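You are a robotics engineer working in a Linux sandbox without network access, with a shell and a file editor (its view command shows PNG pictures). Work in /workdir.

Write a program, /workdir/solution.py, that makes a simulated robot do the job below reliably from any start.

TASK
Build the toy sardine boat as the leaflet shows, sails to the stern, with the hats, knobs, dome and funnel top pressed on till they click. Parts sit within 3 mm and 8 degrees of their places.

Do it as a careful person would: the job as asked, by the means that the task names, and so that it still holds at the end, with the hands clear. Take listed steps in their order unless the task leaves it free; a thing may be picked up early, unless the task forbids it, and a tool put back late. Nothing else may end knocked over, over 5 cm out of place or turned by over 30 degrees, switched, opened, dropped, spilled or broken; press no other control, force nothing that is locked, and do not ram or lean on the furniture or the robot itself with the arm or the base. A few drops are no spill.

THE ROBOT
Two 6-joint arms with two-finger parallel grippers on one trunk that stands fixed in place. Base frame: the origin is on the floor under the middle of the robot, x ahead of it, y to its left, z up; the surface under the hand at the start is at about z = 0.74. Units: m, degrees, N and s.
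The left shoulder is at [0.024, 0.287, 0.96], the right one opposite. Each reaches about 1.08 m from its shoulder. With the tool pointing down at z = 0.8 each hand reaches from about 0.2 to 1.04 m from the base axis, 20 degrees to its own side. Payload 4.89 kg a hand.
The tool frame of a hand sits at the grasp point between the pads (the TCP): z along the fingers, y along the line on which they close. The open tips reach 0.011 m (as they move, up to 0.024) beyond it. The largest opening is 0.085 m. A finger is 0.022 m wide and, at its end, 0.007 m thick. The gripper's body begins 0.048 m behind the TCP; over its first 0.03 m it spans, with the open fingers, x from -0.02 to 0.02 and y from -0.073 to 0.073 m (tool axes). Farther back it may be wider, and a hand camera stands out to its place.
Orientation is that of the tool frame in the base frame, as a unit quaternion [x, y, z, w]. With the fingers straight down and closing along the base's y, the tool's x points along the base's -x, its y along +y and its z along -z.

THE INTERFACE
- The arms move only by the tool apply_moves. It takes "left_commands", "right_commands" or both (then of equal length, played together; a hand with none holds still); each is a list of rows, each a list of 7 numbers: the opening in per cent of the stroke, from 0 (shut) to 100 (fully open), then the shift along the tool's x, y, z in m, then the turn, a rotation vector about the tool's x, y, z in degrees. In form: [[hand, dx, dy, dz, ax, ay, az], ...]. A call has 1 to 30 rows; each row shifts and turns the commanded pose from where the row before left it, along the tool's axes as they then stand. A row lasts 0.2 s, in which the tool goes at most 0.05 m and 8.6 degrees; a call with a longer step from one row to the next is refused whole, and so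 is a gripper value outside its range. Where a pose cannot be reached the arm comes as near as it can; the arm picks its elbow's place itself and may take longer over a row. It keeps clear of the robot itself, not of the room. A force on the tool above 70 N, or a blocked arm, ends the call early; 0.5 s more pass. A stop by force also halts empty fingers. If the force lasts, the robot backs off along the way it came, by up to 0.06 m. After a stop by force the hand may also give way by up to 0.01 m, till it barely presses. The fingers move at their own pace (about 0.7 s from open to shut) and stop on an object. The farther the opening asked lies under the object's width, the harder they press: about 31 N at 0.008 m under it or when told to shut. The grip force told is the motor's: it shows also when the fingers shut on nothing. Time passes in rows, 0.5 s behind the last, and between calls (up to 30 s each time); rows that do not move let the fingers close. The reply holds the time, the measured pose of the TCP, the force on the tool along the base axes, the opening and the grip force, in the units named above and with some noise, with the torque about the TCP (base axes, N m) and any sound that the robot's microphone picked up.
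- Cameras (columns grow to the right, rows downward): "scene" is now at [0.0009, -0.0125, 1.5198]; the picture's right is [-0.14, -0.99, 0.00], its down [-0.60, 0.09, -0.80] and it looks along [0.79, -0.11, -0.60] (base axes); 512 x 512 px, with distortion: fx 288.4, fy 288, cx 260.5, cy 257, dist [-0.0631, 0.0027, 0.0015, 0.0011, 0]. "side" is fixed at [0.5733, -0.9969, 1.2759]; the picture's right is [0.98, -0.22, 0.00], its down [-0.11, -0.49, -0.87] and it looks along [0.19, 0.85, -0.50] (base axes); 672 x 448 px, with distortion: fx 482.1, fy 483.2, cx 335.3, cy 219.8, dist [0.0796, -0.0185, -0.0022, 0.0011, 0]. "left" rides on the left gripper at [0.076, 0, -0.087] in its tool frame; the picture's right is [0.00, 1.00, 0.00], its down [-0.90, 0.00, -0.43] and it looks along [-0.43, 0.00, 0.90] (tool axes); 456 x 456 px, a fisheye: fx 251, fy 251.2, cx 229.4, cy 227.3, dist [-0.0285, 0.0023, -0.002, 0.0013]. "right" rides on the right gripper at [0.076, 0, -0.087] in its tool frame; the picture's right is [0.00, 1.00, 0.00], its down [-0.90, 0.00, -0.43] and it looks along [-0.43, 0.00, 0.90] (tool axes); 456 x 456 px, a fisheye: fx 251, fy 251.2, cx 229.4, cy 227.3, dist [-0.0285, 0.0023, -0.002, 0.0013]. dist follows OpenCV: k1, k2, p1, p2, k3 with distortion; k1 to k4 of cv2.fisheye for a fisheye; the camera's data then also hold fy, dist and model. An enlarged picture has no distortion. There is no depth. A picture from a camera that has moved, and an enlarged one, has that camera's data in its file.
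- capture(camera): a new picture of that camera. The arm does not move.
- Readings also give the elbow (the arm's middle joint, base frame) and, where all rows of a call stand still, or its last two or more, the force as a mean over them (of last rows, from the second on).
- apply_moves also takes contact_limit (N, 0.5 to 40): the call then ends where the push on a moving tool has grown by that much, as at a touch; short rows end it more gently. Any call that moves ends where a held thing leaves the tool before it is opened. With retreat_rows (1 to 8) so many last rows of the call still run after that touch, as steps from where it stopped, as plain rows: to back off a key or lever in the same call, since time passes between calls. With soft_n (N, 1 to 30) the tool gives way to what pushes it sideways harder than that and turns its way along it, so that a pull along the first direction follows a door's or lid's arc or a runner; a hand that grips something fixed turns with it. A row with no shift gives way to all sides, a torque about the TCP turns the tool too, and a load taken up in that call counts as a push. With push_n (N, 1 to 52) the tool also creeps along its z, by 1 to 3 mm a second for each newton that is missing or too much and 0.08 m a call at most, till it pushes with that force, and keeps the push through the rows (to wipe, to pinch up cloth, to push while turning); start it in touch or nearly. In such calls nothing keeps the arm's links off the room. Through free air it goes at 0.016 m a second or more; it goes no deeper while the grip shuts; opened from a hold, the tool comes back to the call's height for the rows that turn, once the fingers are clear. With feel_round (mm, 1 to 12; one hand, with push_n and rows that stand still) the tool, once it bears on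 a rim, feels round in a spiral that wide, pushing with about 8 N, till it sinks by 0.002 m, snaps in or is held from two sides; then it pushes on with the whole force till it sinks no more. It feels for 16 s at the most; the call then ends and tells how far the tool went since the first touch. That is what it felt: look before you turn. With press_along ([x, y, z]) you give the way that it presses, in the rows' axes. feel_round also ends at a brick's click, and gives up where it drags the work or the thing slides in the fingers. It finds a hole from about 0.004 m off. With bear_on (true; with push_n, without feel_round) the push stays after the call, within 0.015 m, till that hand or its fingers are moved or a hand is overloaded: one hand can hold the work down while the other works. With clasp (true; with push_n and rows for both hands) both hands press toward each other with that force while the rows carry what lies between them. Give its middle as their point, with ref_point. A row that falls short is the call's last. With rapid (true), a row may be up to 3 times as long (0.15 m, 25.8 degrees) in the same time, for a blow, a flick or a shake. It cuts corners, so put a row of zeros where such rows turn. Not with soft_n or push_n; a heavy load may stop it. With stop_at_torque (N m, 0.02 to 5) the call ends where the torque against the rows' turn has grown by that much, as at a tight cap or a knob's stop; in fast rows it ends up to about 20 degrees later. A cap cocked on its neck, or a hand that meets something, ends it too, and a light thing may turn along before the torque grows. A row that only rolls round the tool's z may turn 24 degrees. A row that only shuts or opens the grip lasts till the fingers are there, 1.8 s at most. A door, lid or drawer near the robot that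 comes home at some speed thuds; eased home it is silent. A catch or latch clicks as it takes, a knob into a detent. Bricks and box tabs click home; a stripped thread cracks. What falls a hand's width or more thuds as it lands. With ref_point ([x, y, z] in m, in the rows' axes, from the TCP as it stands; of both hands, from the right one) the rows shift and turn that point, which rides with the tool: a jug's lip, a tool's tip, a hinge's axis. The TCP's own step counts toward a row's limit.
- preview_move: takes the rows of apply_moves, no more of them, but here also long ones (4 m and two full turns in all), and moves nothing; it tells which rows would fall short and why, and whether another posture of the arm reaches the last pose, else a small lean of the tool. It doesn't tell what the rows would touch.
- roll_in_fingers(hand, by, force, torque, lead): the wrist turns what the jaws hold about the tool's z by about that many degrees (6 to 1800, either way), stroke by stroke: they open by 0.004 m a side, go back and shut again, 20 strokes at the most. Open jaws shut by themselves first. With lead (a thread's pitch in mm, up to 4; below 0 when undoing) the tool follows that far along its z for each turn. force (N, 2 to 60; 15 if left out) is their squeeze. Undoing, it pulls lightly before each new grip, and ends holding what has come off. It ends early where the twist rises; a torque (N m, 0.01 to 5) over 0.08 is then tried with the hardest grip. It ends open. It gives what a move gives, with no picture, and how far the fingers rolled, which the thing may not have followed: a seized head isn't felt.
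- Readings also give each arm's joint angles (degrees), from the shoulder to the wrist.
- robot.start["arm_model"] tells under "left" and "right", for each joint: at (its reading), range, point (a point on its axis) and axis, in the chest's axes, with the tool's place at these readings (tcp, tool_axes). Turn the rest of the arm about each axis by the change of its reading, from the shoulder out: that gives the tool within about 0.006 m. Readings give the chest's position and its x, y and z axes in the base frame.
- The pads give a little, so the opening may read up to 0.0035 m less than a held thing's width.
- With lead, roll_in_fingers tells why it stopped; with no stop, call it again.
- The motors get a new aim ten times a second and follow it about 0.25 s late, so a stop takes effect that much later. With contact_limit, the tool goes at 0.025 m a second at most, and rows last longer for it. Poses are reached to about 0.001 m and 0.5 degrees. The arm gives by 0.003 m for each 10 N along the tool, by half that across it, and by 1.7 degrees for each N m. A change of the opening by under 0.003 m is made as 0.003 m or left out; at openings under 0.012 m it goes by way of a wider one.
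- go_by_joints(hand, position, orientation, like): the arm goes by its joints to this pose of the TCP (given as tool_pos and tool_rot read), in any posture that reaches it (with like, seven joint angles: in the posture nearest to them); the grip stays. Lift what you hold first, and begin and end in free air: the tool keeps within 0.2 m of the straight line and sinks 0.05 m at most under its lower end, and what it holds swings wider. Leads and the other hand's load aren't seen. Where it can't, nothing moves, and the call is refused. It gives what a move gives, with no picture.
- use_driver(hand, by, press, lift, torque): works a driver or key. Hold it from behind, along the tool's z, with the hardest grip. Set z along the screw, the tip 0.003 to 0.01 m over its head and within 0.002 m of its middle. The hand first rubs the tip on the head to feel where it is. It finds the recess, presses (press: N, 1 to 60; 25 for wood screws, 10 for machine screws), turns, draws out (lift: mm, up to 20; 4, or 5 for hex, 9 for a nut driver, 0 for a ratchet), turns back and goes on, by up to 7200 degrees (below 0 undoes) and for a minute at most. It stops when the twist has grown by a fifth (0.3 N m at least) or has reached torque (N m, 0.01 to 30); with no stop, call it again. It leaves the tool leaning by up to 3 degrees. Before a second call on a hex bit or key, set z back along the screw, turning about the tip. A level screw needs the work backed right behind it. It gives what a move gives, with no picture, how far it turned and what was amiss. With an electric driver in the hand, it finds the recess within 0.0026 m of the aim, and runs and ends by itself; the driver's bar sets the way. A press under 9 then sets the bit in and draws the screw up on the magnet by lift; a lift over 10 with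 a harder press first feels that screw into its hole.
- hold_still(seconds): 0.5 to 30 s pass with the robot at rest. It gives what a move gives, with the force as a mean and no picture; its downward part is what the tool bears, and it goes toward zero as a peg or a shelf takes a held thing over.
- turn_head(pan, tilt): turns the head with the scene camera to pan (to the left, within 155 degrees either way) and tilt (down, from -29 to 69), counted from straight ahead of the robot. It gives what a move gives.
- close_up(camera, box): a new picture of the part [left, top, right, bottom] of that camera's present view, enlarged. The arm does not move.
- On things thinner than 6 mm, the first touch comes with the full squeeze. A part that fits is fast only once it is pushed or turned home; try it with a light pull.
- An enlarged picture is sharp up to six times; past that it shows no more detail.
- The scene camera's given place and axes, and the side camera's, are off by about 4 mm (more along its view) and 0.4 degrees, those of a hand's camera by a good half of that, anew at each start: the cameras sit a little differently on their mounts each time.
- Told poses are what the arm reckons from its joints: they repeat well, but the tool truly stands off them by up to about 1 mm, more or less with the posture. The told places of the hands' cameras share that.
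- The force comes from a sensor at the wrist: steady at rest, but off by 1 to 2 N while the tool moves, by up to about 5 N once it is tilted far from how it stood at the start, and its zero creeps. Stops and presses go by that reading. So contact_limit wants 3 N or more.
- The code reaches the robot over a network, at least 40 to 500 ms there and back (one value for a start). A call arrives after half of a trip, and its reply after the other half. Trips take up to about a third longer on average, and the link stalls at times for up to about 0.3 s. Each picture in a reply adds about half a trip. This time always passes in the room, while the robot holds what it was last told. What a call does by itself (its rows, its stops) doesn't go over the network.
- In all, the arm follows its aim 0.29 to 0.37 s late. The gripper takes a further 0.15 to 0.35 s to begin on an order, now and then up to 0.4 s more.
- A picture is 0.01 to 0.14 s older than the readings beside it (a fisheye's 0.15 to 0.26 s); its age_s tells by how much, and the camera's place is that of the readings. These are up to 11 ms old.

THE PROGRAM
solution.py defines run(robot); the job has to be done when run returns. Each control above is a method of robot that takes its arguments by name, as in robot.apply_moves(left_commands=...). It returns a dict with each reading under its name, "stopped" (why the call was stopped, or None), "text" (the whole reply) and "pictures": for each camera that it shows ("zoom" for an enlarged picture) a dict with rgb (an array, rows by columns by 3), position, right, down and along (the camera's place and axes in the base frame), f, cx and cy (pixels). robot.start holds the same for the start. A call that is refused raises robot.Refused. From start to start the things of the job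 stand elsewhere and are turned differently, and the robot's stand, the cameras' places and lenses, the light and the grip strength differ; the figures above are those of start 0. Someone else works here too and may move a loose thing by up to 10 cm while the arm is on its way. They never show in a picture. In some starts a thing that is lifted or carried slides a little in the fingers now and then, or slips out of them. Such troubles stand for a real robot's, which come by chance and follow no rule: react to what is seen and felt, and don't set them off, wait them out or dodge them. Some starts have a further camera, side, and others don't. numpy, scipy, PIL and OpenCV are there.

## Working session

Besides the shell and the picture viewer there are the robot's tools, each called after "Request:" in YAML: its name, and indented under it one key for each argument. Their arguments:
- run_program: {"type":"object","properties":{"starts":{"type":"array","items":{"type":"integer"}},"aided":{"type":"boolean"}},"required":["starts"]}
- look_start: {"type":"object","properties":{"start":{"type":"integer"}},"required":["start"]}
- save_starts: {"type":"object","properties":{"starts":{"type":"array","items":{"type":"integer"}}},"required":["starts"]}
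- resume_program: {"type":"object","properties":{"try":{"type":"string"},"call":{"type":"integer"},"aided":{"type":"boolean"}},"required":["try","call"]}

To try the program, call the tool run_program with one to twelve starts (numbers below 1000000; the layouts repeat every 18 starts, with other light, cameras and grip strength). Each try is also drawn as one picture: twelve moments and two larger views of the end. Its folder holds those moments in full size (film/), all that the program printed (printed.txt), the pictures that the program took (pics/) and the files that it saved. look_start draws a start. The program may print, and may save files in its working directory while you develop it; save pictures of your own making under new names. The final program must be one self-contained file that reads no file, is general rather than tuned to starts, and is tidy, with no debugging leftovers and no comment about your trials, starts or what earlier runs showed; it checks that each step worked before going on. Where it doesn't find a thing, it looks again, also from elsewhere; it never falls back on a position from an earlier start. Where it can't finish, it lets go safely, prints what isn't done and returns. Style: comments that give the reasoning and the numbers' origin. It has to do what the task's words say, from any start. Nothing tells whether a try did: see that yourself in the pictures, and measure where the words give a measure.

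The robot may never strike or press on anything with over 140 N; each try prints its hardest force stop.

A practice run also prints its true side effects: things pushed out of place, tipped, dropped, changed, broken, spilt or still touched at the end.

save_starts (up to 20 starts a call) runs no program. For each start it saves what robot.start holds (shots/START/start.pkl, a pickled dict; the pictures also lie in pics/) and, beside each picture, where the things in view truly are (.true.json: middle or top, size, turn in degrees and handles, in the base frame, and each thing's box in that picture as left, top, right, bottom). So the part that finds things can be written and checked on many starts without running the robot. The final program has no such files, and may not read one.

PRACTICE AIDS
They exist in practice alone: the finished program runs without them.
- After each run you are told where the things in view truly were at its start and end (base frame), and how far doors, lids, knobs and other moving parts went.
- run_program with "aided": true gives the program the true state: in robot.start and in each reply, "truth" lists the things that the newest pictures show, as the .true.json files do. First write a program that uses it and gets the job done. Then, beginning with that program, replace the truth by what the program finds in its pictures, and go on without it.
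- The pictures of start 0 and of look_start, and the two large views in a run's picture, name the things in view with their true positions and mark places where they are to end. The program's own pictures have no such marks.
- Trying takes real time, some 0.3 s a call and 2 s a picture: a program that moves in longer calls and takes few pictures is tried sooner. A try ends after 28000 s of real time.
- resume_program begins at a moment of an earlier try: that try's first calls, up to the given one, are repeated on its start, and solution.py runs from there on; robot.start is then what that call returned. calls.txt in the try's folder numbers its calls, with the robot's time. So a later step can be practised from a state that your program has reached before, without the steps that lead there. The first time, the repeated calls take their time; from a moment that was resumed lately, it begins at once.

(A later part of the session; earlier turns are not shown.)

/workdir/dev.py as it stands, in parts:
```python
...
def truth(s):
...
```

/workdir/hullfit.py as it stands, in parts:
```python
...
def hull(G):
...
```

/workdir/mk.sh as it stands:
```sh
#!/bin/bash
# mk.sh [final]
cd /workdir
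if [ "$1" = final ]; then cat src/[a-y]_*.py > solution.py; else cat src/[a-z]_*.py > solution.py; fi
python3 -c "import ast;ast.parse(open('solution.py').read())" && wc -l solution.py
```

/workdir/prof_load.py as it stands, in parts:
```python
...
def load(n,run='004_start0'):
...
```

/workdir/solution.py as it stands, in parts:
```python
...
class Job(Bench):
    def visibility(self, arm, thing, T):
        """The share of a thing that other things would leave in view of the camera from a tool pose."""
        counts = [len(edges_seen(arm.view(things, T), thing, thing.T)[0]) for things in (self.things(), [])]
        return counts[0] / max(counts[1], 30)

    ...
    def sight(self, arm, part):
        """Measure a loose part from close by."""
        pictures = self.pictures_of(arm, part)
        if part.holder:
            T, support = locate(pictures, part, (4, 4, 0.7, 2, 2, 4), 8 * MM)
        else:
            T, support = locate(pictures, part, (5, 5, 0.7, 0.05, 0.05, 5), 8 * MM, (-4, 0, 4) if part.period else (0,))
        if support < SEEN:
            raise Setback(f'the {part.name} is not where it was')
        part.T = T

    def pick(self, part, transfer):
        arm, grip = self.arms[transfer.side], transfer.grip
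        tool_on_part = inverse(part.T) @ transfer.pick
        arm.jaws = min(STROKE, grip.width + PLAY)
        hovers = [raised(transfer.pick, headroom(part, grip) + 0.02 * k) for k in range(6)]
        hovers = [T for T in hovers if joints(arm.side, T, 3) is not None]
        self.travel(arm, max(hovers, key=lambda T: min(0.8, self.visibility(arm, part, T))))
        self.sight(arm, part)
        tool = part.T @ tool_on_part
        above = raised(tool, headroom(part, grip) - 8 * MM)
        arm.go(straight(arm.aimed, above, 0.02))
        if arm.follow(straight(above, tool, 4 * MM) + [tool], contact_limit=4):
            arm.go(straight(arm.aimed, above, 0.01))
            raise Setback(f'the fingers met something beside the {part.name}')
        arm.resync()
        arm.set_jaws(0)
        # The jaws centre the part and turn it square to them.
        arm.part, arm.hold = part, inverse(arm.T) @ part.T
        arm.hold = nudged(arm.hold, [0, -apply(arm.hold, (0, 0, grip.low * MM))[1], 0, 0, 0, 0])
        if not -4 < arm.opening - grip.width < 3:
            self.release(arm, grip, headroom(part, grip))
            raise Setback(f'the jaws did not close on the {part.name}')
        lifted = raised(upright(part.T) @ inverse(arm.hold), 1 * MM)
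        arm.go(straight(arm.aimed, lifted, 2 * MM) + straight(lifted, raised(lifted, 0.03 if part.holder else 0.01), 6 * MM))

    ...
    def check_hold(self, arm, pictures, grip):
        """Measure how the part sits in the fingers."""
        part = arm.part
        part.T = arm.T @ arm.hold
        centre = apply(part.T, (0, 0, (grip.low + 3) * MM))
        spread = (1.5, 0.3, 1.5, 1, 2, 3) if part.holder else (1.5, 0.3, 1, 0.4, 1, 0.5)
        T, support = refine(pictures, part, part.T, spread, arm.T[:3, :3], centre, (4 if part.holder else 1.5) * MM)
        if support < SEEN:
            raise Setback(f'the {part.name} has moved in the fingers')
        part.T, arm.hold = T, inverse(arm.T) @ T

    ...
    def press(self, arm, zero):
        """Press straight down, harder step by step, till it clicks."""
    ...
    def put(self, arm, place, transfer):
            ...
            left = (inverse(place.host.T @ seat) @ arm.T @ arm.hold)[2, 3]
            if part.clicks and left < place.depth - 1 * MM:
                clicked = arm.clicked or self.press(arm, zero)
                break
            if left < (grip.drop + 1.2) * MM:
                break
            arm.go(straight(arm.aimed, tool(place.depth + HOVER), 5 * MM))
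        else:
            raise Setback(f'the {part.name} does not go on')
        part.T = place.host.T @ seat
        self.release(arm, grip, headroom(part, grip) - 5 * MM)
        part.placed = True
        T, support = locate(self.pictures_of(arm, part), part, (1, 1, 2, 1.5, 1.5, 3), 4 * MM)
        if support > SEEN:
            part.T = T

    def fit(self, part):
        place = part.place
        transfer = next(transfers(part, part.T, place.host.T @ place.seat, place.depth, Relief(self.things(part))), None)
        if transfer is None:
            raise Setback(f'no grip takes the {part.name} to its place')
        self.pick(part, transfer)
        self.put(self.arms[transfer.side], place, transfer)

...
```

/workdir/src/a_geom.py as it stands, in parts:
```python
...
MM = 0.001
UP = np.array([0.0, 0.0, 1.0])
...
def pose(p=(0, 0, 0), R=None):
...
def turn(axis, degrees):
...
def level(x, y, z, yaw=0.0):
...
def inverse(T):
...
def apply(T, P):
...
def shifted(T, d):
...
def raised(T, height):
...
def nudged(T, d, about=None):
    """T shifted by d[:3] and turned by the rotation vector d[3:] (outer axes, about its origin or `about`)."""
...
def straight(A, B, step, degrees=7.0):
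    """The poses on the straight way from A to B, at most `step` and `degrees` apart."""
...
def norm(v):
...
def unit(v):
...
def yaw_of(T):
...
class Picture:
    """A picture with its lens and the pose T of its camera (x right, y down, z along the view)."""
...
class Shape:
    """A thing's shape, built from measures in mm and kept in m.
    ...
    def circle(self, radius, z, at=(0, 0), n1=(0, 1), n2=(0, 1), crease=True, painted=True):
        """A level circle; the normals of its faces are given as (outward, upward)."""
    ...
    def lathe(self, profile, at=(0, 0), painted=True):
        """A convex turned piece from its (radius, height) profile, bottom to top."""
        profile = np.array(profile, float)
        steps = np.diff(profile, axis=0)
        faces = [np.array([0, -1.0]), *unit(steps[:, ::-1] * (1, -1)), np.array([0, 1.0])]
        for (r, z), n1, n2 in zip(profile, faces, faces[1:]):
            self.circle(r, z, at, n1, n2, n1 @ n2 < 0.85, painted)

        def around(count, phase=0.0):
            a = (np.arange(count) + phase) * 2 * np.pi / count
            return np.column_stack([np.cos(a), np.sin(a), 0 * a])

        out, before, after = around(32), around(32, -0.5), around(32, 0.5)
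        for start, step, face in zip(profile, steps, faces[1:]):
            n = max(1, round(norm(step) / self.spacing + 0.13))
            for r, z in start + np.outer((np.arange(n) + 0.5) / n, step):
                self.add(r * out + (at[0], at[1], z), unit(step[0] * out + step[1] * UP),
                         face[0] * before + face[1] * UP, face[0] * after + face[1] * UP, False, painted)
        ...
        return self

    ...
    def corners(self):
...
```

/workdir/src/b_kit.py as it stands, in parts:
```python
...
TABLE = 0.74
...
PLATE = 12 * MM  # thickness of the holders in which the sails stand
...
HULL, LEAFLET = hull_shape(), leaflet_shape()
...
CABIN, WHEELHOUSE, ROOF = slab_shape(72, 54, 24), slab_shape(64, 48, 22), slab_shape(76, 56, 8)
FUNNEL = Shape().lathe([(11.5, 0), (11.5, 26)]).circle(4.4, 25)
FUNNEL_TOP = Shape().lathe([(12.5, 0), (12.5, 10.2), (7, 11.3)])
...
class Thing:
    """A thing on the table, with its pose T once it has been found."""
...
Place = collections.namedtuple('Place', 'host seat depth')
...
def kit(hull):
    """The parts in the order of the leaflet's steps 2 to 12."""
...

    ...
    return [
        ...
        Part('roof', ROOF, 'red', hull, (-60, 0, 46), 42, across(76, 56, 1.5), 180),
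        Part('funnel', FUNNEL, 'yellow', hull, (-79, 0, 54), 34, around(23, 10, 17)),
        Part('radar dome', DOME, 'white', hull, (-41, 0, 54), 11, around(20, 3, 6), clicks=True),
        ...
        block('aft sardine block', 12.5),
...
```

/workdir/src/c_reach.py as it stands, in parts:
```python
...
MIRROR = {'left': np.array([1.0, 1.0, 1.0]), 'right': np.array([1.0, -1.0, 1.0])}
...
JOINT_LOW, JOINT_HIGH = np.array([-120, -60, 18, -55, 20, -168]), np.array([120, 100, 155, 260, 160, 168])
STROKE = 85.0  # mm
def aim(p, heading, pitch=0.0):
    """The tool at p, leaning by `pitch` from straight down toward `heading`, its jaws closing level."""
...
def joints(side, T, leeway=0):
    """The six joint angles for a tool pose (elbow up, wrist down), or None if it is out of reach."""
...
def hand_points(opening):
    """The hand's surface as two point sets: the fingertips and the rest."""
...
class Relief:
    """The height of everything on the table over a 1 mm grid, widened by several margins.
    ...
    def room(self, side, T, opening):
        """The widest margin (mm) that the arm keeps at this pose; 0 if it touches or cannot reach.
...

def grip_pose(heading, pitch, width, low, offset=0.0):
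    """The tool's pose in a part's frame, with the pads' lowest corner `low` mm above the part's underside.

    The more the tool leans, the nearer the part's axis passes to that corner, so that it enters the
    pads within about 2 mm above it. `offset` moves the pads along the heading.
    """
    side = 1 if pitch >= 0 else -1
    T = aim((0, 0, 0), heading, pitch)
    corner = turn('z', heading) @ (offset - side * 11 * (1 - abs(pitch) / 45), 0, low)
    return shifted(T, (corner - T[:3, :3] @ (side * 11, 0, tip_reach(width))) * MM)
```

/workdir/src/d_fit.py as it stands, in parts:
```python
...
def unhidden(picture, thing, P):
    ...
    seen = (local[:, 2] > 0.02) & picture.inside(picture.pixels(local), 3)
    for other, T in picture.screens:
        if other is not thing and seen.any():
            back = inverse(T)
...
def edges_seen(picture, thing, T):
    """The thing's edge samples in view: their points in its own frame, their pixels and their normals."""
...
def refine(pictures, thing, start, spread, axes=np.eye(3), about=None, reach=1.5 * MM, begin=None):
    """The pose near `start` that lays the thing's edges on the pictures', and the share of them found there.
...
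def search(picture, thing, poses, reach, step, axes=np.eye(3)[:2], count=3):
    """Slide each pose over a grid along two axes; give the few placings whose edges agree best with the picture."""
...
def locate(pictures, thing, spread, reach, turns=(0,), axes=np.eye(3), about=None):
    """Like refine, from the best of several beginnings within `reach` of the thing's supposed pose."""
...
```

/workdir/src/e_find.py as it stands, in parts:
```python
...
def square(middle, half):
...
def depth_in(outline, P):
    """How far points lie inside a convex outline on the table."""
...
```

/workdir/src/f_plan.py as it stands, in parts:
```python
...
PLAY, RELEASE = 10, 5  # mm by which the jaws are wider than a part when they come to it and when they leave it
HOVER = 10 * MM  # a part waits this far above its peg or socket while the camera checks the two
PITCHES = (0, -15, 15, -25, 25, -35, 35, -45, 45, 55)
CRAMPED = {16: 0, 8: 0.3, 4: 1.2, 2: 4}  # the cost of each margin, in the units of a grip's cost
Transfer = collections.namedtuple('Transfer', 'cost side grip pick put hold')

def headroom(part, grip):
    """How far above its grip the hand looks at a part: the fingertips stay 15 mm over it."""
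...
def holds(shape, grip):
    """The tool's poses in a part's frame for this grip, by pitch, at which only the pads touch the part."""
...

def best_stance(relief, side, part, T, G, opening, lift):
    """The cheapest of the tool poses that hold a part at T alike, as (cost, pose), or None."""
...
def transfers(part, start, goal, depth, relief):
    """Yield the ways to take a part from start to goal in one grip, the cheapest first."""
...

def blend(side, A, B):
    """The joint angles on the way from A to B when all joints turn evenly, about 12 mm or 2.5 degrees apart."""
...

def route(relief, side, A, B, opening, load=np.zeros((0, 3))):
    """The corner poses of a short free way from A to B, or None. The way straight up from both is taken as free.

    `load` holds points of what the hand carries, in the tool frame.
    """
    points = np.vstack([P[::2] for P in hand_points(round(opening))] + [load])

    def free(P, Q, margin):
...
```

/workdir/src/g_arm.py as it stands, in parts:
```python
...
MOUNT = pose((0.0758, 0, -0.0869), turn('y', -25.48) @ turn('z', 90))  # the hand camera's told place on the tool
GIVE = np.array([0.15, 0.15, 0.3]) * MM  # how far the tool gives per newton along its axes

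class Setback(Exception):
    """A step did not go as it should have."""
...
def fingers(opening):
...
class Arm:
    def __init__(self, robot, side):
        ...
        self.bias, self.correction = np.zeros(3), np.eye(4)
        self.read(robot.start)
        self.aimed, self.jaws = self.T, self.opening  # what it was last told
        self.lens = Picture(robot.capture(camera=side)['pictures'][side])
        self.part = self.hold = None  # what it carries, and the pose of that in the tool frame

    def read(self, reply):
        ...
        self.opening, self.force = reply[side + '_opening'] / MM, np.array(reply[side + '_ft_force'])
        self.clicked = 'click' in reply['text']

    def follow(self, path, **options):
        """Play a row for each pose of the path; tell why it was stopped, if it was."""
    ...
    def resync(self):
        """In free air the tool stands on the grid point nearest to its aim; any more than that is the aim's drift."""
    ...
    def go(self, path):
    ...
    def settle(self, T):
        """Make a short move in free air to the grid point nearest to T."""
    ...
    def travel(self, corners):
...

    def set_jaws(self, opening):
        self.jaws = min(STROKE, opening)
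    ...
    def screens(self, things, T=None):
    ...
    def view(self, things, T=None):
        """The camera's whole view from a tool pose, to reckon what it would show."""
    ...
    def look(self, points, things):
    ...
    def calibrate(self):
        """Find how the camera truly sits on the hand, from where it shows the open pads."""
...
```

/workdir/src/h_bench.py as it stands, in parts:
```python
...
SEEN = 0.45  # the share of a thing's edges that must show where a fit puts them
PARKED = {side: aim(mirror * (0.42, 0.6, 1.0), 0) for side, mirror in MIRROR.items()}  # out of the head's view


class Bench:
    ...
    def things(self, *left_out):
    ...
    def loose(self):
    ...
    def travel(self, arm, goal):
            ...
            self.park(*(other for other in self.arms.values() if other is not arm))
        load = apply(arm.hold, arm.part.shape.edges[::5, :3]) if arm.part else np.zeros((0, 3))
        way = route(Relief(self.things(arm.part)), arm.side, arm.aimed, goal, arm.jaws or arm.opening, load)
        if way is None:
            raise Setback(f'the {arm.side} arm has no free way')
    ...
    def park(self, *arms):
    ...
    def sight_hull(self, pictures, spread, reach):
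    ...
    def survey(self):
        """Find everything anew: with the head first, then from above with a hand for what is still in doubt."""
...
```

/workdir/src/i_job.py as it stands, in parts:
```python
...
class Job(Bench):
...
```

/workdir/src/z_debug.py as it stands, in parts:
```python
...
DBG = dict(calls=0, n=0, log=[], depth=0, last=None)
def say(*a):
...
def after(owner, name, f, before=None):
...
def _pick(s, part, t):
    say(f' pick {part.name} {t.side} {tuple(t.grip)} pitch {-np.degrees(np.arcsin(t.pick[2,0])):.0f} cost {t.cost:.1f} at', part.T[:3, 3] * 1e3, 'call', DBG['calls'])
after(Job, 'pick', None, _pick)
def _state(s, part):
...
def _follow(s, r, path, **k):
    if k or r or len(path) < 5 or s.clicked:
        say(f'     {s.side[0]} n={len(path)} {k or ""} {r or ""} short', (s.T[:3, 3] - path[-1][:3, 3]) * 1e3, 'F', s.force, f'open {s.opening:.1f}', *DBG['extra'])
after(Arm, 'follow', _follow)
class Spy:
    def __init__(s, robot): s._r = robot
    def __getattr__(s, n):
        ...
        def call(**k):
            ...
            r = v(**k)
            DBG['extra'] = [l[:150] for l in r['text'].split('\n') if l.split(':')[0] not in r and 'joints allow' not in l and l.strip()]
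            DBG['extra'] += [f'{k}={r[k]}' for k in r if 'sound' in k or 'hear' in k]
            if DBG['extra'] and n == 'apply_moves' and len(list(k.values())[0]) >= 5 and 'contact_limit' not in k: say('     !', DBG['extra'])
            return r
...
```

View /workdir/v/a.png

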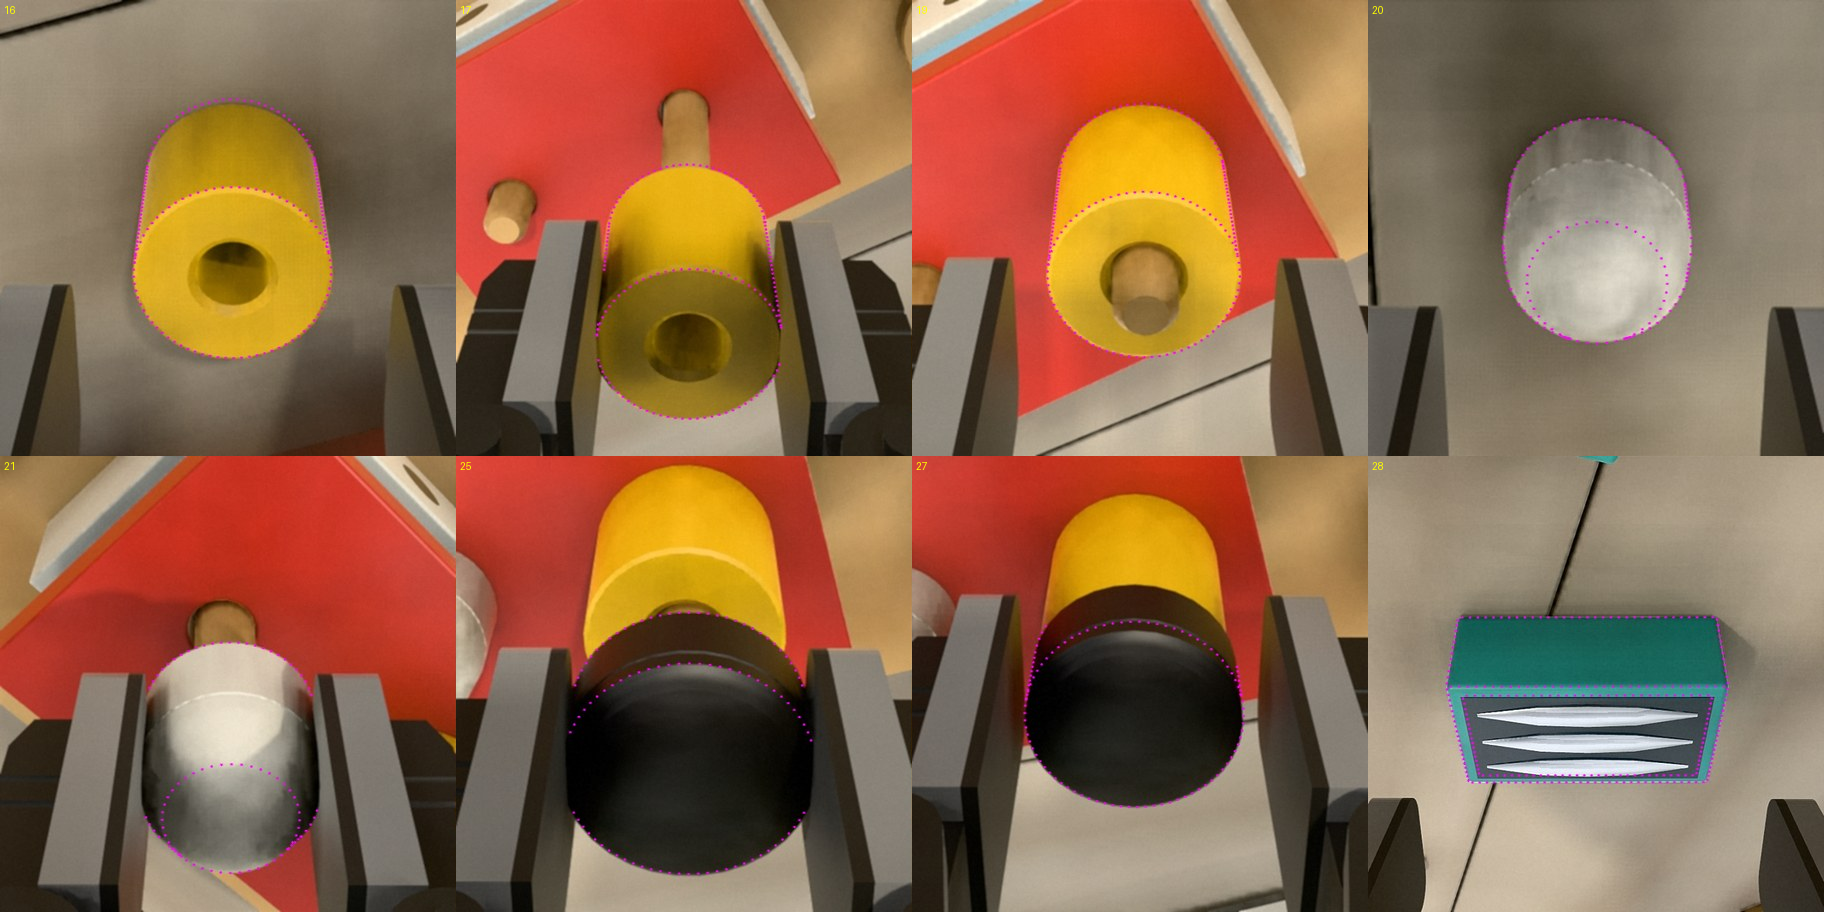

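```bash
cd /workdir; python3 - <<'E'
p='src/a_geom.py'; s=open(p).read()
s=s.replace("n1 @ n2 < 0.85, painted)","n1 @ n2 < 0.6, painted)")
open(p,'w').write(s)
p='src/b_kit.py'; s=open(p).read()
s=s.replace("Shape().lathe([(11.5, 0), (11.5, 26)]).circle(4.4, 25)","Shape().lathe([(12, 0), (12, 26)]).circle(5.4, 26)").replace("around(23, 10, 17)","around(24, 10, 17)")
open(p,'w').write(s)
p='src/d_fit.py'; s=open(p).read()
s=s.replace('''    for other, T in picture.screens:
''','''    P = P + 1.5 * MM * unit(picture.T[:3, 3] - P)  # so that what a thing stands on does not hide its foot
    for other, T in picture.screens:
''')
open(p,'w').write(s)
E
cat >> dev.py <<'E'
def load_state(path):
    S=pickle.load(open(path,'rb')); b=Job.__new__(Job); b.arms={}; b.hull,b.leaflet=Thing('hull',HULL,'wood',360),Thing('leaflet',LEAFLET,None); b.parts=kit(b.hull); b.sails=[p for p in b.parts if p.holder]
    for t in [b.hull,b.leaflet,*b.parts,*(s.holder for s in b.sails)]: t.T=S['T'].get(t.name) if 'T' in S else S.get(t.name)
    for p in b.parts: p.placed=p.name in S.get('placed',())
    b.top=S['top']; b.by={p.name:p for p in b.parts}; return b
def load_fit(run,n):
    D=pickle.load(open(_g.glob(f'/workdir/runs/{run}*')[0]+f'/f{n:03d}.pkl','rb')); pics=[]
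    for d in D['pics']:
        p=Picture.__new__(Picture); p.rgb=cv2.imdecode(d['rgb'],1); p.size=np.array(p.rgb.shape[1::-1]); p.f,p.centre,p.T,p.told=d['f'],d['centre'],d['T'],d['told']; p.lens=p.k=p.lab=None; p.directions={}; p.screens=[]; p.named=d['screens']; pics.append(p)
    return pics,D
E
cat > t3.py <<'E'
exec(open('dev.py').read())
b=load_state('runs/016_start13/state131.pkl'); p=b.by['aft sardine block']; R=Relief(b.things(p))
for x in itertools.islice(transfers(p,p.T,b.hull.T@p.place.seat,p.place.depth,R),4):
    A,B=raised(x.pick,.011),raised(x.put,.017); load=apply(x.hold,p.shape.edges[::5,:3])
    print(x.side,x.grip,round(x.cost,1),joints(x.side,A,3),joints(x.side,B,3),route(R,x.side,A,B,50,load) is not None, [joints(x.side,raised(B,h),3) is not None for h in (.02,.05,.1,.15)])
E
python3 t3.py
```

```text
right Grip(cost=0.0, heading=0, width=50, low=9, offset=0, drop=0) 2.1 [ 16.54  49.56  76.75 126.04 115.    90.64] [ 16.19  72.11  25.3  103.79  65.74 -74.41] True [True, True, False, False]
right Grip(cost=0.0, heading=0, width=50, low=9, offset=0, drop=0) 2.2 [  0.07  47.51  78.64 118.87  66.02  72.56] [ 16.19  72.11  25.3  103.79  65.74 105.59] True [True, True, False, False]
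right Grip(cost=0.4, heading=0, width=50, low=9, offset=-4.0, drop=0) 2.5 [ 16.85  49.62  76.57 125.78 115.    90.98] [ 15.95  71.62  26.27 104.16  65.71 -74.69] True [True, True, False, False]
right Grip(cost=0.0, heading=0, width=50, low=9, offset=0, drop=0) 2.5 [ -2.79  49.2   77.44 113.95  57.1   67.49] [ 13.79  69.58  34.05 111.62  55.78 104.28] True [True, True, True, True]
```

```bash
cd /workdir; python3 - <<'E'
p='src/f_plan.py'; s=open(p).read()
old=s[s.index("def best_stance"):s.index("def blend(")]
new='''def cheapest_first(options, work_out, slack=0.0):
    """Yield (cost, result) in rising order, working out no more of the (least cost, option) pairs than needed."""
    found, order = [], itertools.count()
    for least, option in sorted(options, key=lambda item: item[0]) + [(np.inf, None)]:
        while found and found[0][0] <= least + slack:
            yield heapq.heappop(found)[::2]
        for extra, result in work_out(option) if least < np.inf else ():
            heapq.heappush(found, (least + extra, next(order), result))


def stances(relief, side, part, T, G, opening, lift):
    """Yield (cost, tool pose) for the ways to stand at G on a part at T, or on its like turned about its axis."""
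    def strain(q):
        # A stretched elbow, a flat wrist and a wound-up roll leave little scope for corrections.
        return np.exp((JOINT_LOW[2] - q[2]) / 8) + ((q[4] - 90) / 70) ** 4 + 0.6 * (q[5] / 168) ** 2

    def with_room(tool):
        margin = relief.room(side, tool, min(STROKE, opening))
        return [(CRAMPED[margin], tool)] if margin else []

    tools = [T @ level(0, 0, 0, yaw) @ G for yaw in range(0, 360, part.period or 15)]
    angles = [joints(side, raised(tool, lift)) for tool in tools]
    return cheapest_first([(strain(q), tool) for q, tool in zip(angles, tools) if q is not None], with_room)


def transfers(part, start, place, relief):
    """Yield (cost, transfer) for the ways to take a part from start to a place in one grip."""
    def with_arms(option):
        grip, G = option
        goal = raised(place.host.T @ place.seat, grip.drop * MM)
        for side in MIRROR:
            put = next(stances(relief, side, part, goal, G, grip.width + RELEASE, place.depth + HOVER), None)
            pick = put and next(stances(relief, side, part, start, G, grip.width + PLAY, headroom(part, grip)), None)
            if pick:
                yield pick[0] + put[0], Transfer(side, grip, pick[1], put[1], inverse(G))

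    return cheapest_first([(grip.cost + abs(pitch) / 18 + max(0, pitch - 30) / 20, (grip, G)) for grip in part.grips
                           for pitch, G in holds(part.shape, grip).items()], with_arms, slack=0.5)


'''
s=s.replace(old,new).replace("'cost side grip pick put hold'","'side grip pick put hold'")
s=s.replace('''def route(relief, side, A, B, opening, load=np.zeros((0, 3))):''','''def route(relief, side, A, B, opening, part=None, hold=None):''')
s=s.replace('''    `load` holds points of what the hand carries, in the tool frame.
    """
    points = np.vstack([P[::2] for P in hand_points(round(opening))] + [load])
''','''    The hand may carry a part, at the pose `hold` in the tool frame.
    """
    load = [apply(hold, part.shape.edges[::5, :3])] if part else []
    points = np.vstack([P[::2] for P in hand_points(round(opening))] + load)
''')
s+='''

def direct(part, start, place, things):
    """The cheapest transfer for which both routes are free, as (cost, transfer), or None."""
    relief = Relief(things)
    for cost, way in itertools.islice(transfers(part, start, place, relief), 8):
        above, over = raised(way.pick, headroom(part, way.grip)), raised(way.put, place.depth + HOVER)
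        if (route(relief, way.side, above, over, way.grip.width, part, way.hold)
                and route(relief, way.side, PARKED[way.side], above, min(STROKE, way.grip.width + PLAY))):
            return cost, way
    return None
'''
s=s.replace("PITCHES = (","PARKED = {side: aim(mirror * (0.42, 0.6, 1.0), 0) for side, mirror in MIRROR.items()}  # out of the head's view\nPITCHES = (")
open(p,'w').write(s)

p='src/h_bench.py'; s=open(p).read()
s=s.replace("PARKED = {side: aim(mirror * (0.42, 0.6, 1.0), 0) for side, mirror in MIRROR.items()}  # out of the head's view\n","")
s=s.replace('''        load = apply(arm.hold, arm.part.shape.edges[::5, :3]) if arm.part else np.zeros((0, 3))
        way = route(Relief(self.things(arm.part)), arm.side, arm.aimed, goal, arm.jaws or arm.opening, load)
''','''        way = route(Relief(self.things(arm.part)), arm.side, arm.aimed, goal, arm.jaws or arm.opening, arm.part, arm.hold)
''')
open(p,'w').write(s)

p='src/g_arm.py'; s=open(p).read()
s=s.replace("self.clicked = 'click' in reply['text']","self.clicked = self.clicked or any(word in str(reply.get('heard')) for word in ('snap', 'click'))")
s=s.replace("        self.read(robot.start)\n","        self.clicked = False  # whether a click was heard since this was last cleared\n        self.read(robot.start)\n")
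s=s.replace("self.part = self.hold = None  # what it carries, and the pose of that in the tool frame","self.part = self.grip = self.hold = None  # what it carries, how, and the pose of that in the tool frame")
s=s.replace("GIVE = np.array([0.15, 0.15, 0.3]) * MM  # how far the tool gives per newton along its axes","GIVE = np.array([0.2, 0.2, 0.45]) * MM  # how far the outstretched arm gives per newton along the tool's axes")
s=s.replace('''    def set_jaws(self''','''    def press(self, zero, forces, sink):
        """Press straight down, harder step by step and with no side force, till a click or `sink` deeper."""
        give, floor = self.T[:3, :3] @ np.diag(GIVE) @ self.T[:3, :3].T, self.T[2, 3] - sink
        for force in forces:
            if self.clicked or self.T[2, 3] < floor:
                break
            goal = shifted(self.aimed, give @ (self.force - zero - force * UP))
            self.follow(straight(self.aimed, goal, 2 * MM) + [goal])
        self.follow(straight(self.aimed, self.T, 4 * MM) + [self.T] * 2)

    def set_jaws(self''')
open(p,'w').write(s)
E
cat > src/i_job.py <<'E'


# ---------------------------------------------------------------------------
# Handling a part
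# ---------------------------------------------------------------------------

BARE_TABLE = Thing('table', Shape(), None)
BARE_TABLE.T = np.eye(4)
CUBE = np.array(list(itertools.product((-1, 1), (-1, 1), (0, 1))))


def upright(T):
    return level(*T[:3, 3], yaw_of(T))


class Hands(Bench):
    def visibility(self, arm, thing, T):
        """The share of a thing that other things would leave in view of the camera from a tool pose."""
        counts = [len(edges_seen(arm.view(things, T), thing, thing.T)[0]) for things in (self.things(), [])]
        return counts[0] / max(counts[1], 30)

    def pictures_of(self, arm, thing):
        """A close-up of a thing, after one of its top if it is tall."""
        P = apply(thing.T, thing.shape.corners())
        views = [P[P[:, 2] > P[:, 2].max() - 0.03], P] if np.ptp(P[:, 2]) > 0.1 else [P]
        return [arm.look((P[:, None] + CUBE[::2] * 8 * MM).reshape(-1, 3), self.things()) for P in views]

    def sight(self, arm, part):
        """Measure a loose part from close by."""
        pictures = self.pictures_of(arm, part)
        if part.holder:
            T, support = locate(pictures, part, (4, 4, 0.7, 2, 2, 4), 8 * MM)
        else:
            T, support = locate(pictures, part, (5, 5, 0.7, 0.05, 0.05, 5), 8 * MM, (-4, 0, 4) if part.period else (0,))
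        if support < SEEN:
            raise Setback(f'the {part.name} is not where it was')
        part.T = T

    def pick(self, part, transfer):
        arm, grip = self.arms[transfer.side], transfer.grip
        part.T = transfer.pick @ transfer.hold
        arm.jaws = min(STROKE, grip.width + PLAY)
        hovers = [raised(transfer.pick, headroom(part, grip) + 0.02 * k) for k in range(6)]
        hovers = [T for T in hovers if joints(arm.side, T, 3) is not None]
        self.travel(arm, max(hovers, key=lambda T: min(0.8, self.visibility(arm, part, T))))
        self.sight(arm, part)
        tool = part.T @ inverse(transfer.hold)
        above = raised(tool, headroom(part, grip) - 8 * MM)
        arm.go(straight(arm.aimed, above, 0.02))
        if arm.follow(straight(above, tool, 4 * MM) + [tool], contact_limit=4) and arm.T[2, 3] > tool[2, 3] + 2 * MM:
            arm.go(straight(arm.aimed, above, 0.01))
            raise Setback(f'the fingers met something beside the {part.name}')
        arm.resync()
        arm.set_jaws(0)
        arm.part, arm.grip, arm.hold = part, grip, inverse(arm.T) @ part.T
        arm.hold[1, 3] -= apply(arm.hold, (0, 0, grip.low * MM))[1]  # the jaws centre it
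        if not -4 < arm.opening - grip.width < 3:
            self.release(arm)
            raise Setback(f'the jaws did not close on the {part.name}')
        lifted = raised(upright(part.T) @ inverse(arm.hold), 1 * MM)
        clear = raised(lifted, 0.03 if part.holder else 0.01)
        arm.go(straight(arm.aimed, lifted, 2 * MM) + straight(lifted, clear, 6 * MM))

    def release(self, arm):
        part, arm.part = arm.part, None
        arm.set_jaws(arm.grip.width + RELEASE)
        arm.resync()
        arm.go(straight(arm.aimed, raised(arm.aimed, headroom(part, arm.grip) - 5 * MM), 0.01))

    def check_hold(self, arm, pictures):
        """Measure how the part sits in the fingers."""
        part, axes = arm.part, arm.T[:3, :3]
        part.T = arm.T @ arm.hold
        centre = apply(part.T, (0, 0, (arm.grip.low + 3) * MM))
        spread = (1.5, 0.3, 1.5, 1, 2, 3) if part.holder else (1.5, 0.3, 1, 0.4, 1, 0.5)
        T, support = refine(pictures, part, part.T, spread, axes, centre, (4 if part.holder else 1.5) * MM)
        if support < 0.7:
            # It may have slid between the pads, or swung about the line on which they close.
            swung = [nudged(part.T, np.r_[0, 0, 0, np.radians(a) * axes[:, 1]], centre) for a in range(-30, 31, 3)]
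            for begin in search(pictures[-1 if part.holder else 0], part, swung, 0.01, 1 * MM, axes.T[::2]):
                slid, better = refine(pictures, part, begin, (3, 0.3, 3, 0.6, 4, 1), axes, centre, 2 * MM)
                if better > support + 0.08:
                    T, support = slid, better
        if support < SEEN:
            raise Setback(f'the {part.name} is not seen in the fingers')
        part.T, arm.hold = T, inverse(arm.T) @ T

    def line_up(self, arm, place):
        """Look at the part in the hand and at where it goes, in the same pictures, so that their errors cancel."""
        part, host, things = arm.part, place.host, self.things()
        mouth = apply(host.T @ place.seat, CUBE * (0.015, 0.015, -min(0.02, place.depth)) + place.depth * UP)
        P = apply(part.T, part.shape.corners())
        pictures = [arm.look(np.vstack([mouth, P[P[:, 2] < part.T[2, 3] + 0.06]]), things)]
        if part.holder:
            pictures.append(arm.look(P, things))
        elif host is self.hull:
            pictures.append(arm.look(apply(host.T, np.r_[place.seat[:2, 3], 0] + CUBE * (0.1, 0.06, 0.02)), things))
        elif host in self.sails:
            pictures.append(arm.look(apply(host.T, host.shape.corners()), things))
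        self.check_hold(arm, pictures)
        for picture in pictures:
            picture.screens = arm.screens(things)
        if host is self.hull:
            self.sight_hull(pictures, (2, 2, 0.7, 0.25, 0.25, 0.6), 10 * MM)
        elif host is not BARE_TABLE:
            lean = 1.5 if host in self.sails else 0.7
            T, support = locate(pictures, host, (1.5, 1.5, 0.6, lean, lean, 3), 5 * MM)
            if support < SEEN:
                raise Setback(f'the {host.name} is not where it was')
            host.T = T

    def bring(self, arm, place):
        """Carry the part over its place; give its seat there, turned as suits the arm best."""
        part, grip, relief = arm.part, arm.grip, Relief(self.things(arm.part))
        goal, lift = raised(place.host.T @ place.seat, grip.drop * MM), place.depth + HOVER - grip.drop * MM
        for _, tool in stances(relief, arm.side, part, goal, inverse(arm.hold), grip.width + RELEASE, lift):
            if route(relief, arm.side, arm.aimed, raised(tool, lift), arm.opening, part, arm.hold):
                self.travel(arm, raised(tool, lift))
                return place.seat @ level(0, 0, 0, yaw_of(inverse(goal) @ tool @ arm.hold))
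        raise Setback(f'the {part.name}, as it is held, cannot be brought to its place')

    def put(self, arm, place):
        part, grip = arm.part, arm.grip
        seat = self.bring(arm, place)

        def tool(height):
            return place.host.T @ raised(seat, height) @ inverse(arm.hold)

        def height():
            return (inverse(place.host.T @ seat) @ arm.T @ arm.hold)[2, 3]

        end, snaps = (grip.drop - 1) * MM, part.clicks and place is part.place
        for attempt in range(4):
            self.line_up(arm, place)
            arm.settle(tool(place.depth + 3 * MM))
            zero, arm.clicked = arm.force, False
            # Slowly through the mouth, where it may catch, and faster from there on.
            heights = np.r_[np.arange(place.depth + 2 * MM, max(end, place.depth - 4 * MM), -1.25 * MM),
                            np.arange(place.depth - 4 * MM, end, -3 * MM), end, end]
            drift = (arm.aimed - tool(place.depth + 3 * MM))[:3, 3] * (1, 1, 0)
            arm.follow([shifted(tool(h), drift) for h in heights], contact_limit=5)
            if snaps and height() < place.depth - 2 * MM:
                arm.press(zero, (9, 13, 17, 21, 25), height() + 1 * MM)
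                break
            if height() < end + 2.5 * MM:
                break
            arm.go(straight(arm.aimed, tool(place.depth + HOVER), 5 * MM))
        else:
            raise Setback(f'the {part.name} does not go on')
        part.T = place.host.T @ seat
        self.release(arm)
        part.placed = place is part.place
        if part.holder and not part.placed:
            part.holder = place.host
        if snaps and not arm.clicked:
            self.press_on_top(arm, part)
        T, support = locate(self.pictures_of(arm, part), part, (0.7, 0.7, 2, 1.5, 1.5, 3), 4 * MM)
        if support > SEEN:
            part.T = T

    def press_on_top(self, arm, part):
        """A cap that slides in the fingers before it clicks is pressed home with the shut fingertips."""
        top = part.shape.corners()[:, 2].max() / MM
        relief = Relief(self.things(part))
        ways = cheapest_first([(abs(pitch) / 10, grip_pose(0, pitch, 0, top, touch=True)) for pitch in PITCHES],
                              lambda G: itertools.islice(stances(relief, arm.side, part, part.T, G, 12, 0.012), 1))
        for _, tool in itertools.islice(ways, 1):
            arm.jaws = 0
            self.travel(arm, raised(tool, 0.012))
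            arm.settle(raised(tool, 6 * MM))
            zero = arm.force
            arm.follow(straight(arm.aimed, raised(arm.aimed, -9 * MM), 1.5 * MM), contact_limit=4)
            arm.press(zero, (12, 20, 27, 34, 41, 48, 52, 52), 8 * MM)
            arm.jaws = arm.grip.width + RELEASE
            arm.go(straight(arm.aimed, raised(tool, 0.012), 5 * MM))
        if not arm.clicked:
            raise Setback(f'the {part.name} has not clicked')


# ---------------------------------------------------------------------------
# Building the boat
# ---------------------------------------------------------------------------

AWKWARD = 6.5  # above this cost, a transfer is worth splitting into two easy ones


class Job(Hands):
    def stopovers(self, part, things):
        """Places where a part could wait to be gripped anew, the handiest first."""
        if part.holder:
            taken = [sail.holder for sail in self.sails if sail is not part and not sail.placed]
            return [Place(sail.holder, level(0, 0, PLATE, yaw), 20 * MM) for sail in self.sails for yaw in (0, 180)
                    if sail.holder not in taken and sail.holder.T is not None]
        goal = self.hull.T @ part.place.seat if part.place.host is self.hull else self.hull.T
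        spots = np.stack(np.meshgrid(np.arange(0.5, 0.85, 0.02), np.arange(-0.7, 0.7, 0.02)), axis=-1).reshape(-1, 2)
        spots = spots[depth_in(self.top, spots) > 0.035]
        feet = np.vstack([apply(thing.T, thing.shape.edges[::4, :3])[:, :2] for thing in things])
        free = np.array([norm(feet - spot).min() for spot in spots]) - norm(part.shape.corners()[:, :2]).max()
        # Room for the fingers counts most; then nearness to both shoulders and to the part's place.
        cost = -np.minimum(free, 0.05) * 10 + spots[:, 0] + 0.5 * np.abs(spots[:, 1] - goal[1, 3] / 2)
        chosen = []
        for spot in spots[free > 0.02][np.argsort(cost[free > 0.02])]:
            if len(chosen) < 5 and all(norm(spot - other) > 0.08 for other in chosen):
                chosen.append(spot)
        return [Place(BARE_TABLE, level(x, y, TABLE, yaw), 0) for x, y in chosen for yaw in range(0, part.period or 1, 30)]

    def relay(self, part, now, then, limit=np.inf):
        """The stopover and the transfer to it, among the things `now`, that lets the part go on among those `then`."""
        best = None
        for stop in self.stopovers(part, now):
            onward = direct(part, stop.host.T @ stop.seat, part.place, then)
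            first = onward and onward[0] < limit and direct(part, part.T, stop, now)
            if first and max(first[0], onward[0]) < limit:
                best, limit = (stop, first[1]), max(first[0], onward[0]) - 0.5
                if limit < 3:
                    break
        return best

    def next_move(self, part):
        """The place to which the part goes next, and how."""
        things = self.things(part)
        cost, transfer = direct(part, part.T, part.place, things) or (np.inf, None)
        split = cost > AWKWARD and self.relay(part, things, things, cost - 1)
        if not split and transfer is None:
            raise Setback(f'no grip takes the {part.name} to its place')
        return split or (part.place, transfer)

    def fit(self, part):
        twins = [other for other in self.loose() if other.shape is part.shape and other.paint == part.paint]
        if len(twins) > 1:
            costs = [(direct(part, twin.T, part.place, self.things(twin)) or (np.inf,))[0] for twin in twins]
            twin = twins[np.argmin(costs)]
            part.T, twin.T = twin.T, part.T
        for _ in range(3):
            place, transfer = self.next_move(part)
            self.pick(part, transfer)
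            self.put(self.arms[transfer.side], place)
            if part.placed:
                return

    def build(self):
        self.calibrate()
        self.survey()
        for part in self.parts:
            self.fit(part)
        self.park(*self.arms.values())


def run(robot):
    Job(robot).build()
E
python3 - <<'E'
p='/workdir/src/c_reach.py'; s=open(p).read()
s=s.replace("def grip_pose(heading, pitch, width, low, offset=0.0):","def grip_pose(heading, pitch, width, low, offset=0.0, touch=False):")
s=s.replace('''`offset` moves the pads along the heading.
''','''`offset` moves the pads along the heading. With `touch`, the
    axis passes through the lowest point of the pads, whose corners are rounded by 5 mm.
''')
s=s.replace('''    corner = turn('z', heading) @ (offset - side * 11 * (1 - abs(pitch) / 45), 0, low)
''','''    behind = 11 * (1 - abs(pitch) / 45) if not touch or not pitch else 3
    corner = turn('z', heading) @ (offset - side * behind, 0, low)
''')
open(p,'w').write(s)
p='/workdir/src/z_debug.py'; s=open(p).read()
s=s.replace(" cost {t.cost:.1f}","").replace("after(Job, 'pick'","after(Hands, 'pick'")
s=s.replace("if k or r or len(path) < 5 or s.clicked:","if k or r or DBG.get('press') or not s.jaws and len(path) == 2:")
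s=s.replace('''f'     {s.side[0]} n={len(path)} {k or ""} {r or ""} short\'''','''f'     {s.side[0]} n={len(path)} {list(k.values()) or ""} {(r or "")[:60]} z={s.T[2,3]*1e3:.1f} short\'''')
s=s.replace("class Spy:","after(Arm, 'press', lambda s, r, *a: DBG.update(press=0), lambda s, *a: DBG.update(press=1))\nafter(Hands, 'put', None, lambda s, arm, place: say(' put on', place.host.name, 'call', DBG['calls']))\nclass Spy:")
s=s.replace('''DBG['extra'] = [l[:150] for l in r['text'].split('\\n') if l.split(':')[0] not in r and 'joints allow' not in l and l.strip()]''','''DBG['extra'] = [l[:100] for l in r['text'].split('\\n') if l.split(':')[0] not in r and 'joints allow' not in l and l.strip() and 'stopped in row' not in l]''')
s=s.replace("n == 'apply_moves' and len(list(k.values())[0]) >= 5 and 'contact_limit' not in k:","n == 'apply_moves' and 'contact_limit' not in k and not DBG.get('press'):")
open(p,'w').write(s)
E
cat > feas2.py <<'E'
exec(open('dev.py').read())
import os
t=time.time()
for s in map(int,sys.argv[1:]):
    if os.path.exists(f'v/lay{s}.pkl'): b=load_state(f'v/lay{s}.pkl')
    else:
        hull,parts=truth(s); D={t.name:t.T for t in [hull,*parts,*(p.holder for p in parts if p.holder)]}; D['top']=square((.9,hull.T[1,3]),(.27,.6)); pickle.dump(D,open(f'/tmp/s{s}.pkl','wb')); b=load_state(f'/tmp/s{s}.pkl')
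    out=[]
    def pick(part,x): out.append(f'{part.name[:5]}:{x.side[0]}{-np.degrees(np.arcsin(x.pick[2,0])):.0f}'+('d' if x.grip.drop else '')); b.cur=part
    def put(arm,place): p=b.cur; p.T=place.host.T@place.seat; p.placed=place is p.place; out.append('' if p.placed else f'>{p.T[:2,3]}')
    class A: part=None
    b.pick,b.put,b.arms=pick,put,{'left':A,'right':A}
    for p in b.parts:
        try:
            if p.T is None: p.T=p.place.host.T@p.place.seat; p.placed=True; continue
            b.fit(p)
        except Setback: out.append(p.name.upper()); p.T=p.place.host.T@p.place.seat; p.placed=True
    print(s,*[o for i,o in enumerate(out) if o and (o[0]=='>' or o.isupper() or 'aft' in o or 'fore' in o or (i+1<len(out) and out[i+1][:1]=='>') or o[-2:] in('45','55'))],round(time.time()-t),flush=True)
E
export OMP_NUM_THREADS=1 OPENBLAS_NUM_THREADS=1; (python3 feas2.py 0 1 2 3 4 5 6 7 8 > o1.txt 2>&1 &  python3 feas2.py 9 10 11 12 13 14 15 16 17 > o2.txt 2>&1; wait); cat o1.txt o2.txt; ./mk.sh
```

```text
0 funne:l-45 aft s:r0 fore :r0 WHITE HAT 16
1 aft s:r-25 fore :r-15 red l:l15 >[ 0.68 -0.1 ] deckh:r-45 29
2 aft s:l-0 FORE SARDINE BLOCK 59
3 aft s:r15 FORE SARDINE BLOCK deckh:l-45 88
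4 aft s:r0 fore :r-0 deckh:r0 >[0.68 0.04] 100
5 AFT SARDINE BLOCK fore :r35 red h:r-0 >[0.68 0.02] 113
6 aft s:r-35 fore :r25 red h:l-45 124
7 aft s:r-0 >[ 0.68 -0.04] aft s:l15 fore :l15d skipp:r-45 main :r34 >[ 0.97 -0.15] main :l55 138
8 aft s:l0 fore :r-35 white:r0 >[0.68 0.06] 151
9 aft s:r-0 >[0.68 0.04] aft s:l-15 fore :r25d 9
10 AFT SARDINE BLOCK fore :r-35 deckh:r25 >[0.68 0.06] 20
11 aft s:l-0 fore :r-0 >[0.68 0.1 ] fore :l-0 deckh:r55 main :l-45 37
12 AFT SARDINE BLOCK fore :r25d deckh:r-0 >[0.68 0.06] 49
13 aft s:l-0 fore :l-15 deckh:r-0 >[0.68 0.1 ] 59
14 aft s:r-0 fore :r-0 68
15 aft s:l-15 fore :l-25 77
16 aft s:l-0 fore :l-15 deckh:l-45 85
17 aft s:r-15 fore :l-35 >[0.68 0.  ] fore :l-0 main :r-0 >[ 0.89 -0.32] main :r-45 131
1667 solution.py
```

Request:
run_program:
  starts: [13,6]

```text
start 13: the program ran to its end; ended at 698 s after 360 calls; force stops 0; side effects: none; picture: runs/017_start13/film.png
truly, at the start (base frame, m): boat hull middle [0.875, 0.076, 0.805], turned -88.0 degrees; boat cabin middle [0.725, 0.441, 0.752], turned -178.0 degrees; boat wheelhouse middle [0.899, 0.478, 0.751], turned -88.0 degrees; wheelhouse roof middle [0.798, 0.6, 0.744], turned -53.0 degrees; boat funnel middle [0.777, 0.118, 0.753], turned 97.0 degrees; red boat lamp middle [0.719, 0.118, 0.749], turned 158.0 degrees; green boat lamp middle [0.712, 0.043, 0.749], turned -1.0 degrees; boat lifebuoy middle [0.653, 0.225, 0.744], turned 128.0 degrees; sardine block middle [0.721, -0.113, 0.749], turned 92.0 degrees; sardine block middle [0.759, -0.183, 0.749], turned -74.0 degrees; toy skipper middle [0.758, 0.188, 0.764], turned -77.0 degrees; toy deckhand middle [0.959, -0.373, 0.764], turned 122.0 degrees; main sail middle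 [0.936, -0.298, 0.844], turned 153.0 degrees; mizzen sail middle [0.864, 0.396, 0.82], turned -174.0 degrees; funnel top middle [0.953, 0.354, 0.746], turned -17.0 degrees; radar dome middle [0.838, 0.314, 0.751], turned -117.0 degrees
truly, at the end (base frame, m): boat hull middle [0.874, 0.076, 0.805], turned -88.0 degrees; boat cabin middle [0.872, 0.137, 0.794], turned 92.0 degrees; boat wheelhouse middle [0.872, 0.136, 0.817], turned -88.0 degrees; wheelhouse roof middle [0.872, 0.137, 0.832], turned -88.0 degrees; boat funnel middle [0.871, 0.155, 0.849], turned 97.0 degrees; red boat lamp middle [0.916, -0.019, 0.791], turned 151.0 degrees; green boat lamp middle [0.84, -0.021, 0.791], turned -14.0 degrees; boat lifebuoy middle [0.88, -0.074, 0.786], turned 130.0 degrees; sardine block middle [0.875, 0.065, 0.791], turned 92.0 degrees; sardine block middle [0.876, 0.028, 0.791], turned -88.0 degrees; toy skipper middle [0.836, 0.208, 0.806], turned -144.0 degrees; toy deckhand middle [0.903, 0.211, 0.806], turned 92.0 degrees; main sail middle [0.877, 0.027, 0.874], turned -88.0 degrees; mizzen sail middle [0.866, 0.278, 0.85], turned -87.0 degrees; funnel top middle [0.871, 0.155, 0.868], turned -48.0 degrees; radar dome middle [0.873, 0.117, 0.847], turned 112.0 degrees

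start 6: the program ran to its end; ended at 333 s after 166 calls; force stops 0; side effects: sb catch1 is still touched; picture: runs/017_start6/film.png
truly, at the start (base frame, m): boat hull middle [0.893, 0.074, 0.805], turned -91.0 degrees; boat cabin middle [0.711, 0.509, 0.752], turned -117.0 degrees; boat wheelhouse middle [1.052, 0.423, 0.751], turned -125.0 degrees; wheelhouse roof middle [0.707, 0.119, 0.744], turned 24.0 degrees; boat funnel middle [0.798, 0.53, 0.753], turned 31.0 degrees; red boat lamp middle [0.686, 0.244, 0.749], turned -136.0 degrees; green boat lamp middle [0.768, -0.066, 0.749], turned -114.0 degrees; boat lifebuoy middle [0.737, -0.015, 0.744], turned -110.0 degrees; sardine block middle [0.837, -0.257, 0.749], turned 91.0 degrees; sardine block middle [0.801, -0.192, 0.749], turned 79.0 degrees; toy skipper middle [0.717, -0.279, 0.764], turned 11.0 degrees; toy deckhand middle [0.801, 0.006, 0.764], turned 1.0 degrees; main sail middle [0.938, -0.354, 0.844], turned -157.0 degrees; mizzen sail middle [0.852, 0.354, 0.82], turned 167.0 degrees; funnel top middle [0.751, 0.217, 0.746], turned -112.0 degrees; radar dome middle [0.773, 0.429, 0.751], turned 34.0 degrees
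truly, at the end (base frame, m): boat hull middle [0.893, 0.073, 0.805], turned -90.0 degrees; boat cabin middle [0.893, 0.134, 0.794], turned -91.0 degrees; boat wheelhouse middle [0.893, 0.134, 0.817], turned -91.0 degrees; wheelhouse roof middle [0.893, 0.133, 0.832], turned -91.0 degrees; boat funnel middle [0.894, 0.152, 0.849], turned -6.0 degrees; red boat lamp middle [0.686, 0.244, 0.749], turned -136.0 degrees; green boat lamp middle [0.768, -0.066, 0.749], turned -114.0 degrees; boat lifebuoy middle [0.737, -0.015, 0.744], turned -110.0 degrees; sardine block middle [0.837, -0.257, 0.749], turned 91.0 degrees; sardine block middle [0.893, 0.061, 0.808], turned -90.0 degrees; toy skipper middle [0.717, -0.279, 0.764], turned 11.0 degrees; toy deckhand middle [0.801, 0.006, 0.764], turned 1.0 degrees; main sail middle [0.938, -0.354, 0.844], turned -157.0 degrees; mizzen sail middle [0.852, 0.354, 0.82], turned 167.0 degrees; funnel top middle [0.893, 0.152, 0.868], turned -129.0 degrees; radar dome middle [0.893, 0.114, 0.847], turned -44.0 degrees
EXC Setback('the aft sardine block does not go on')
```

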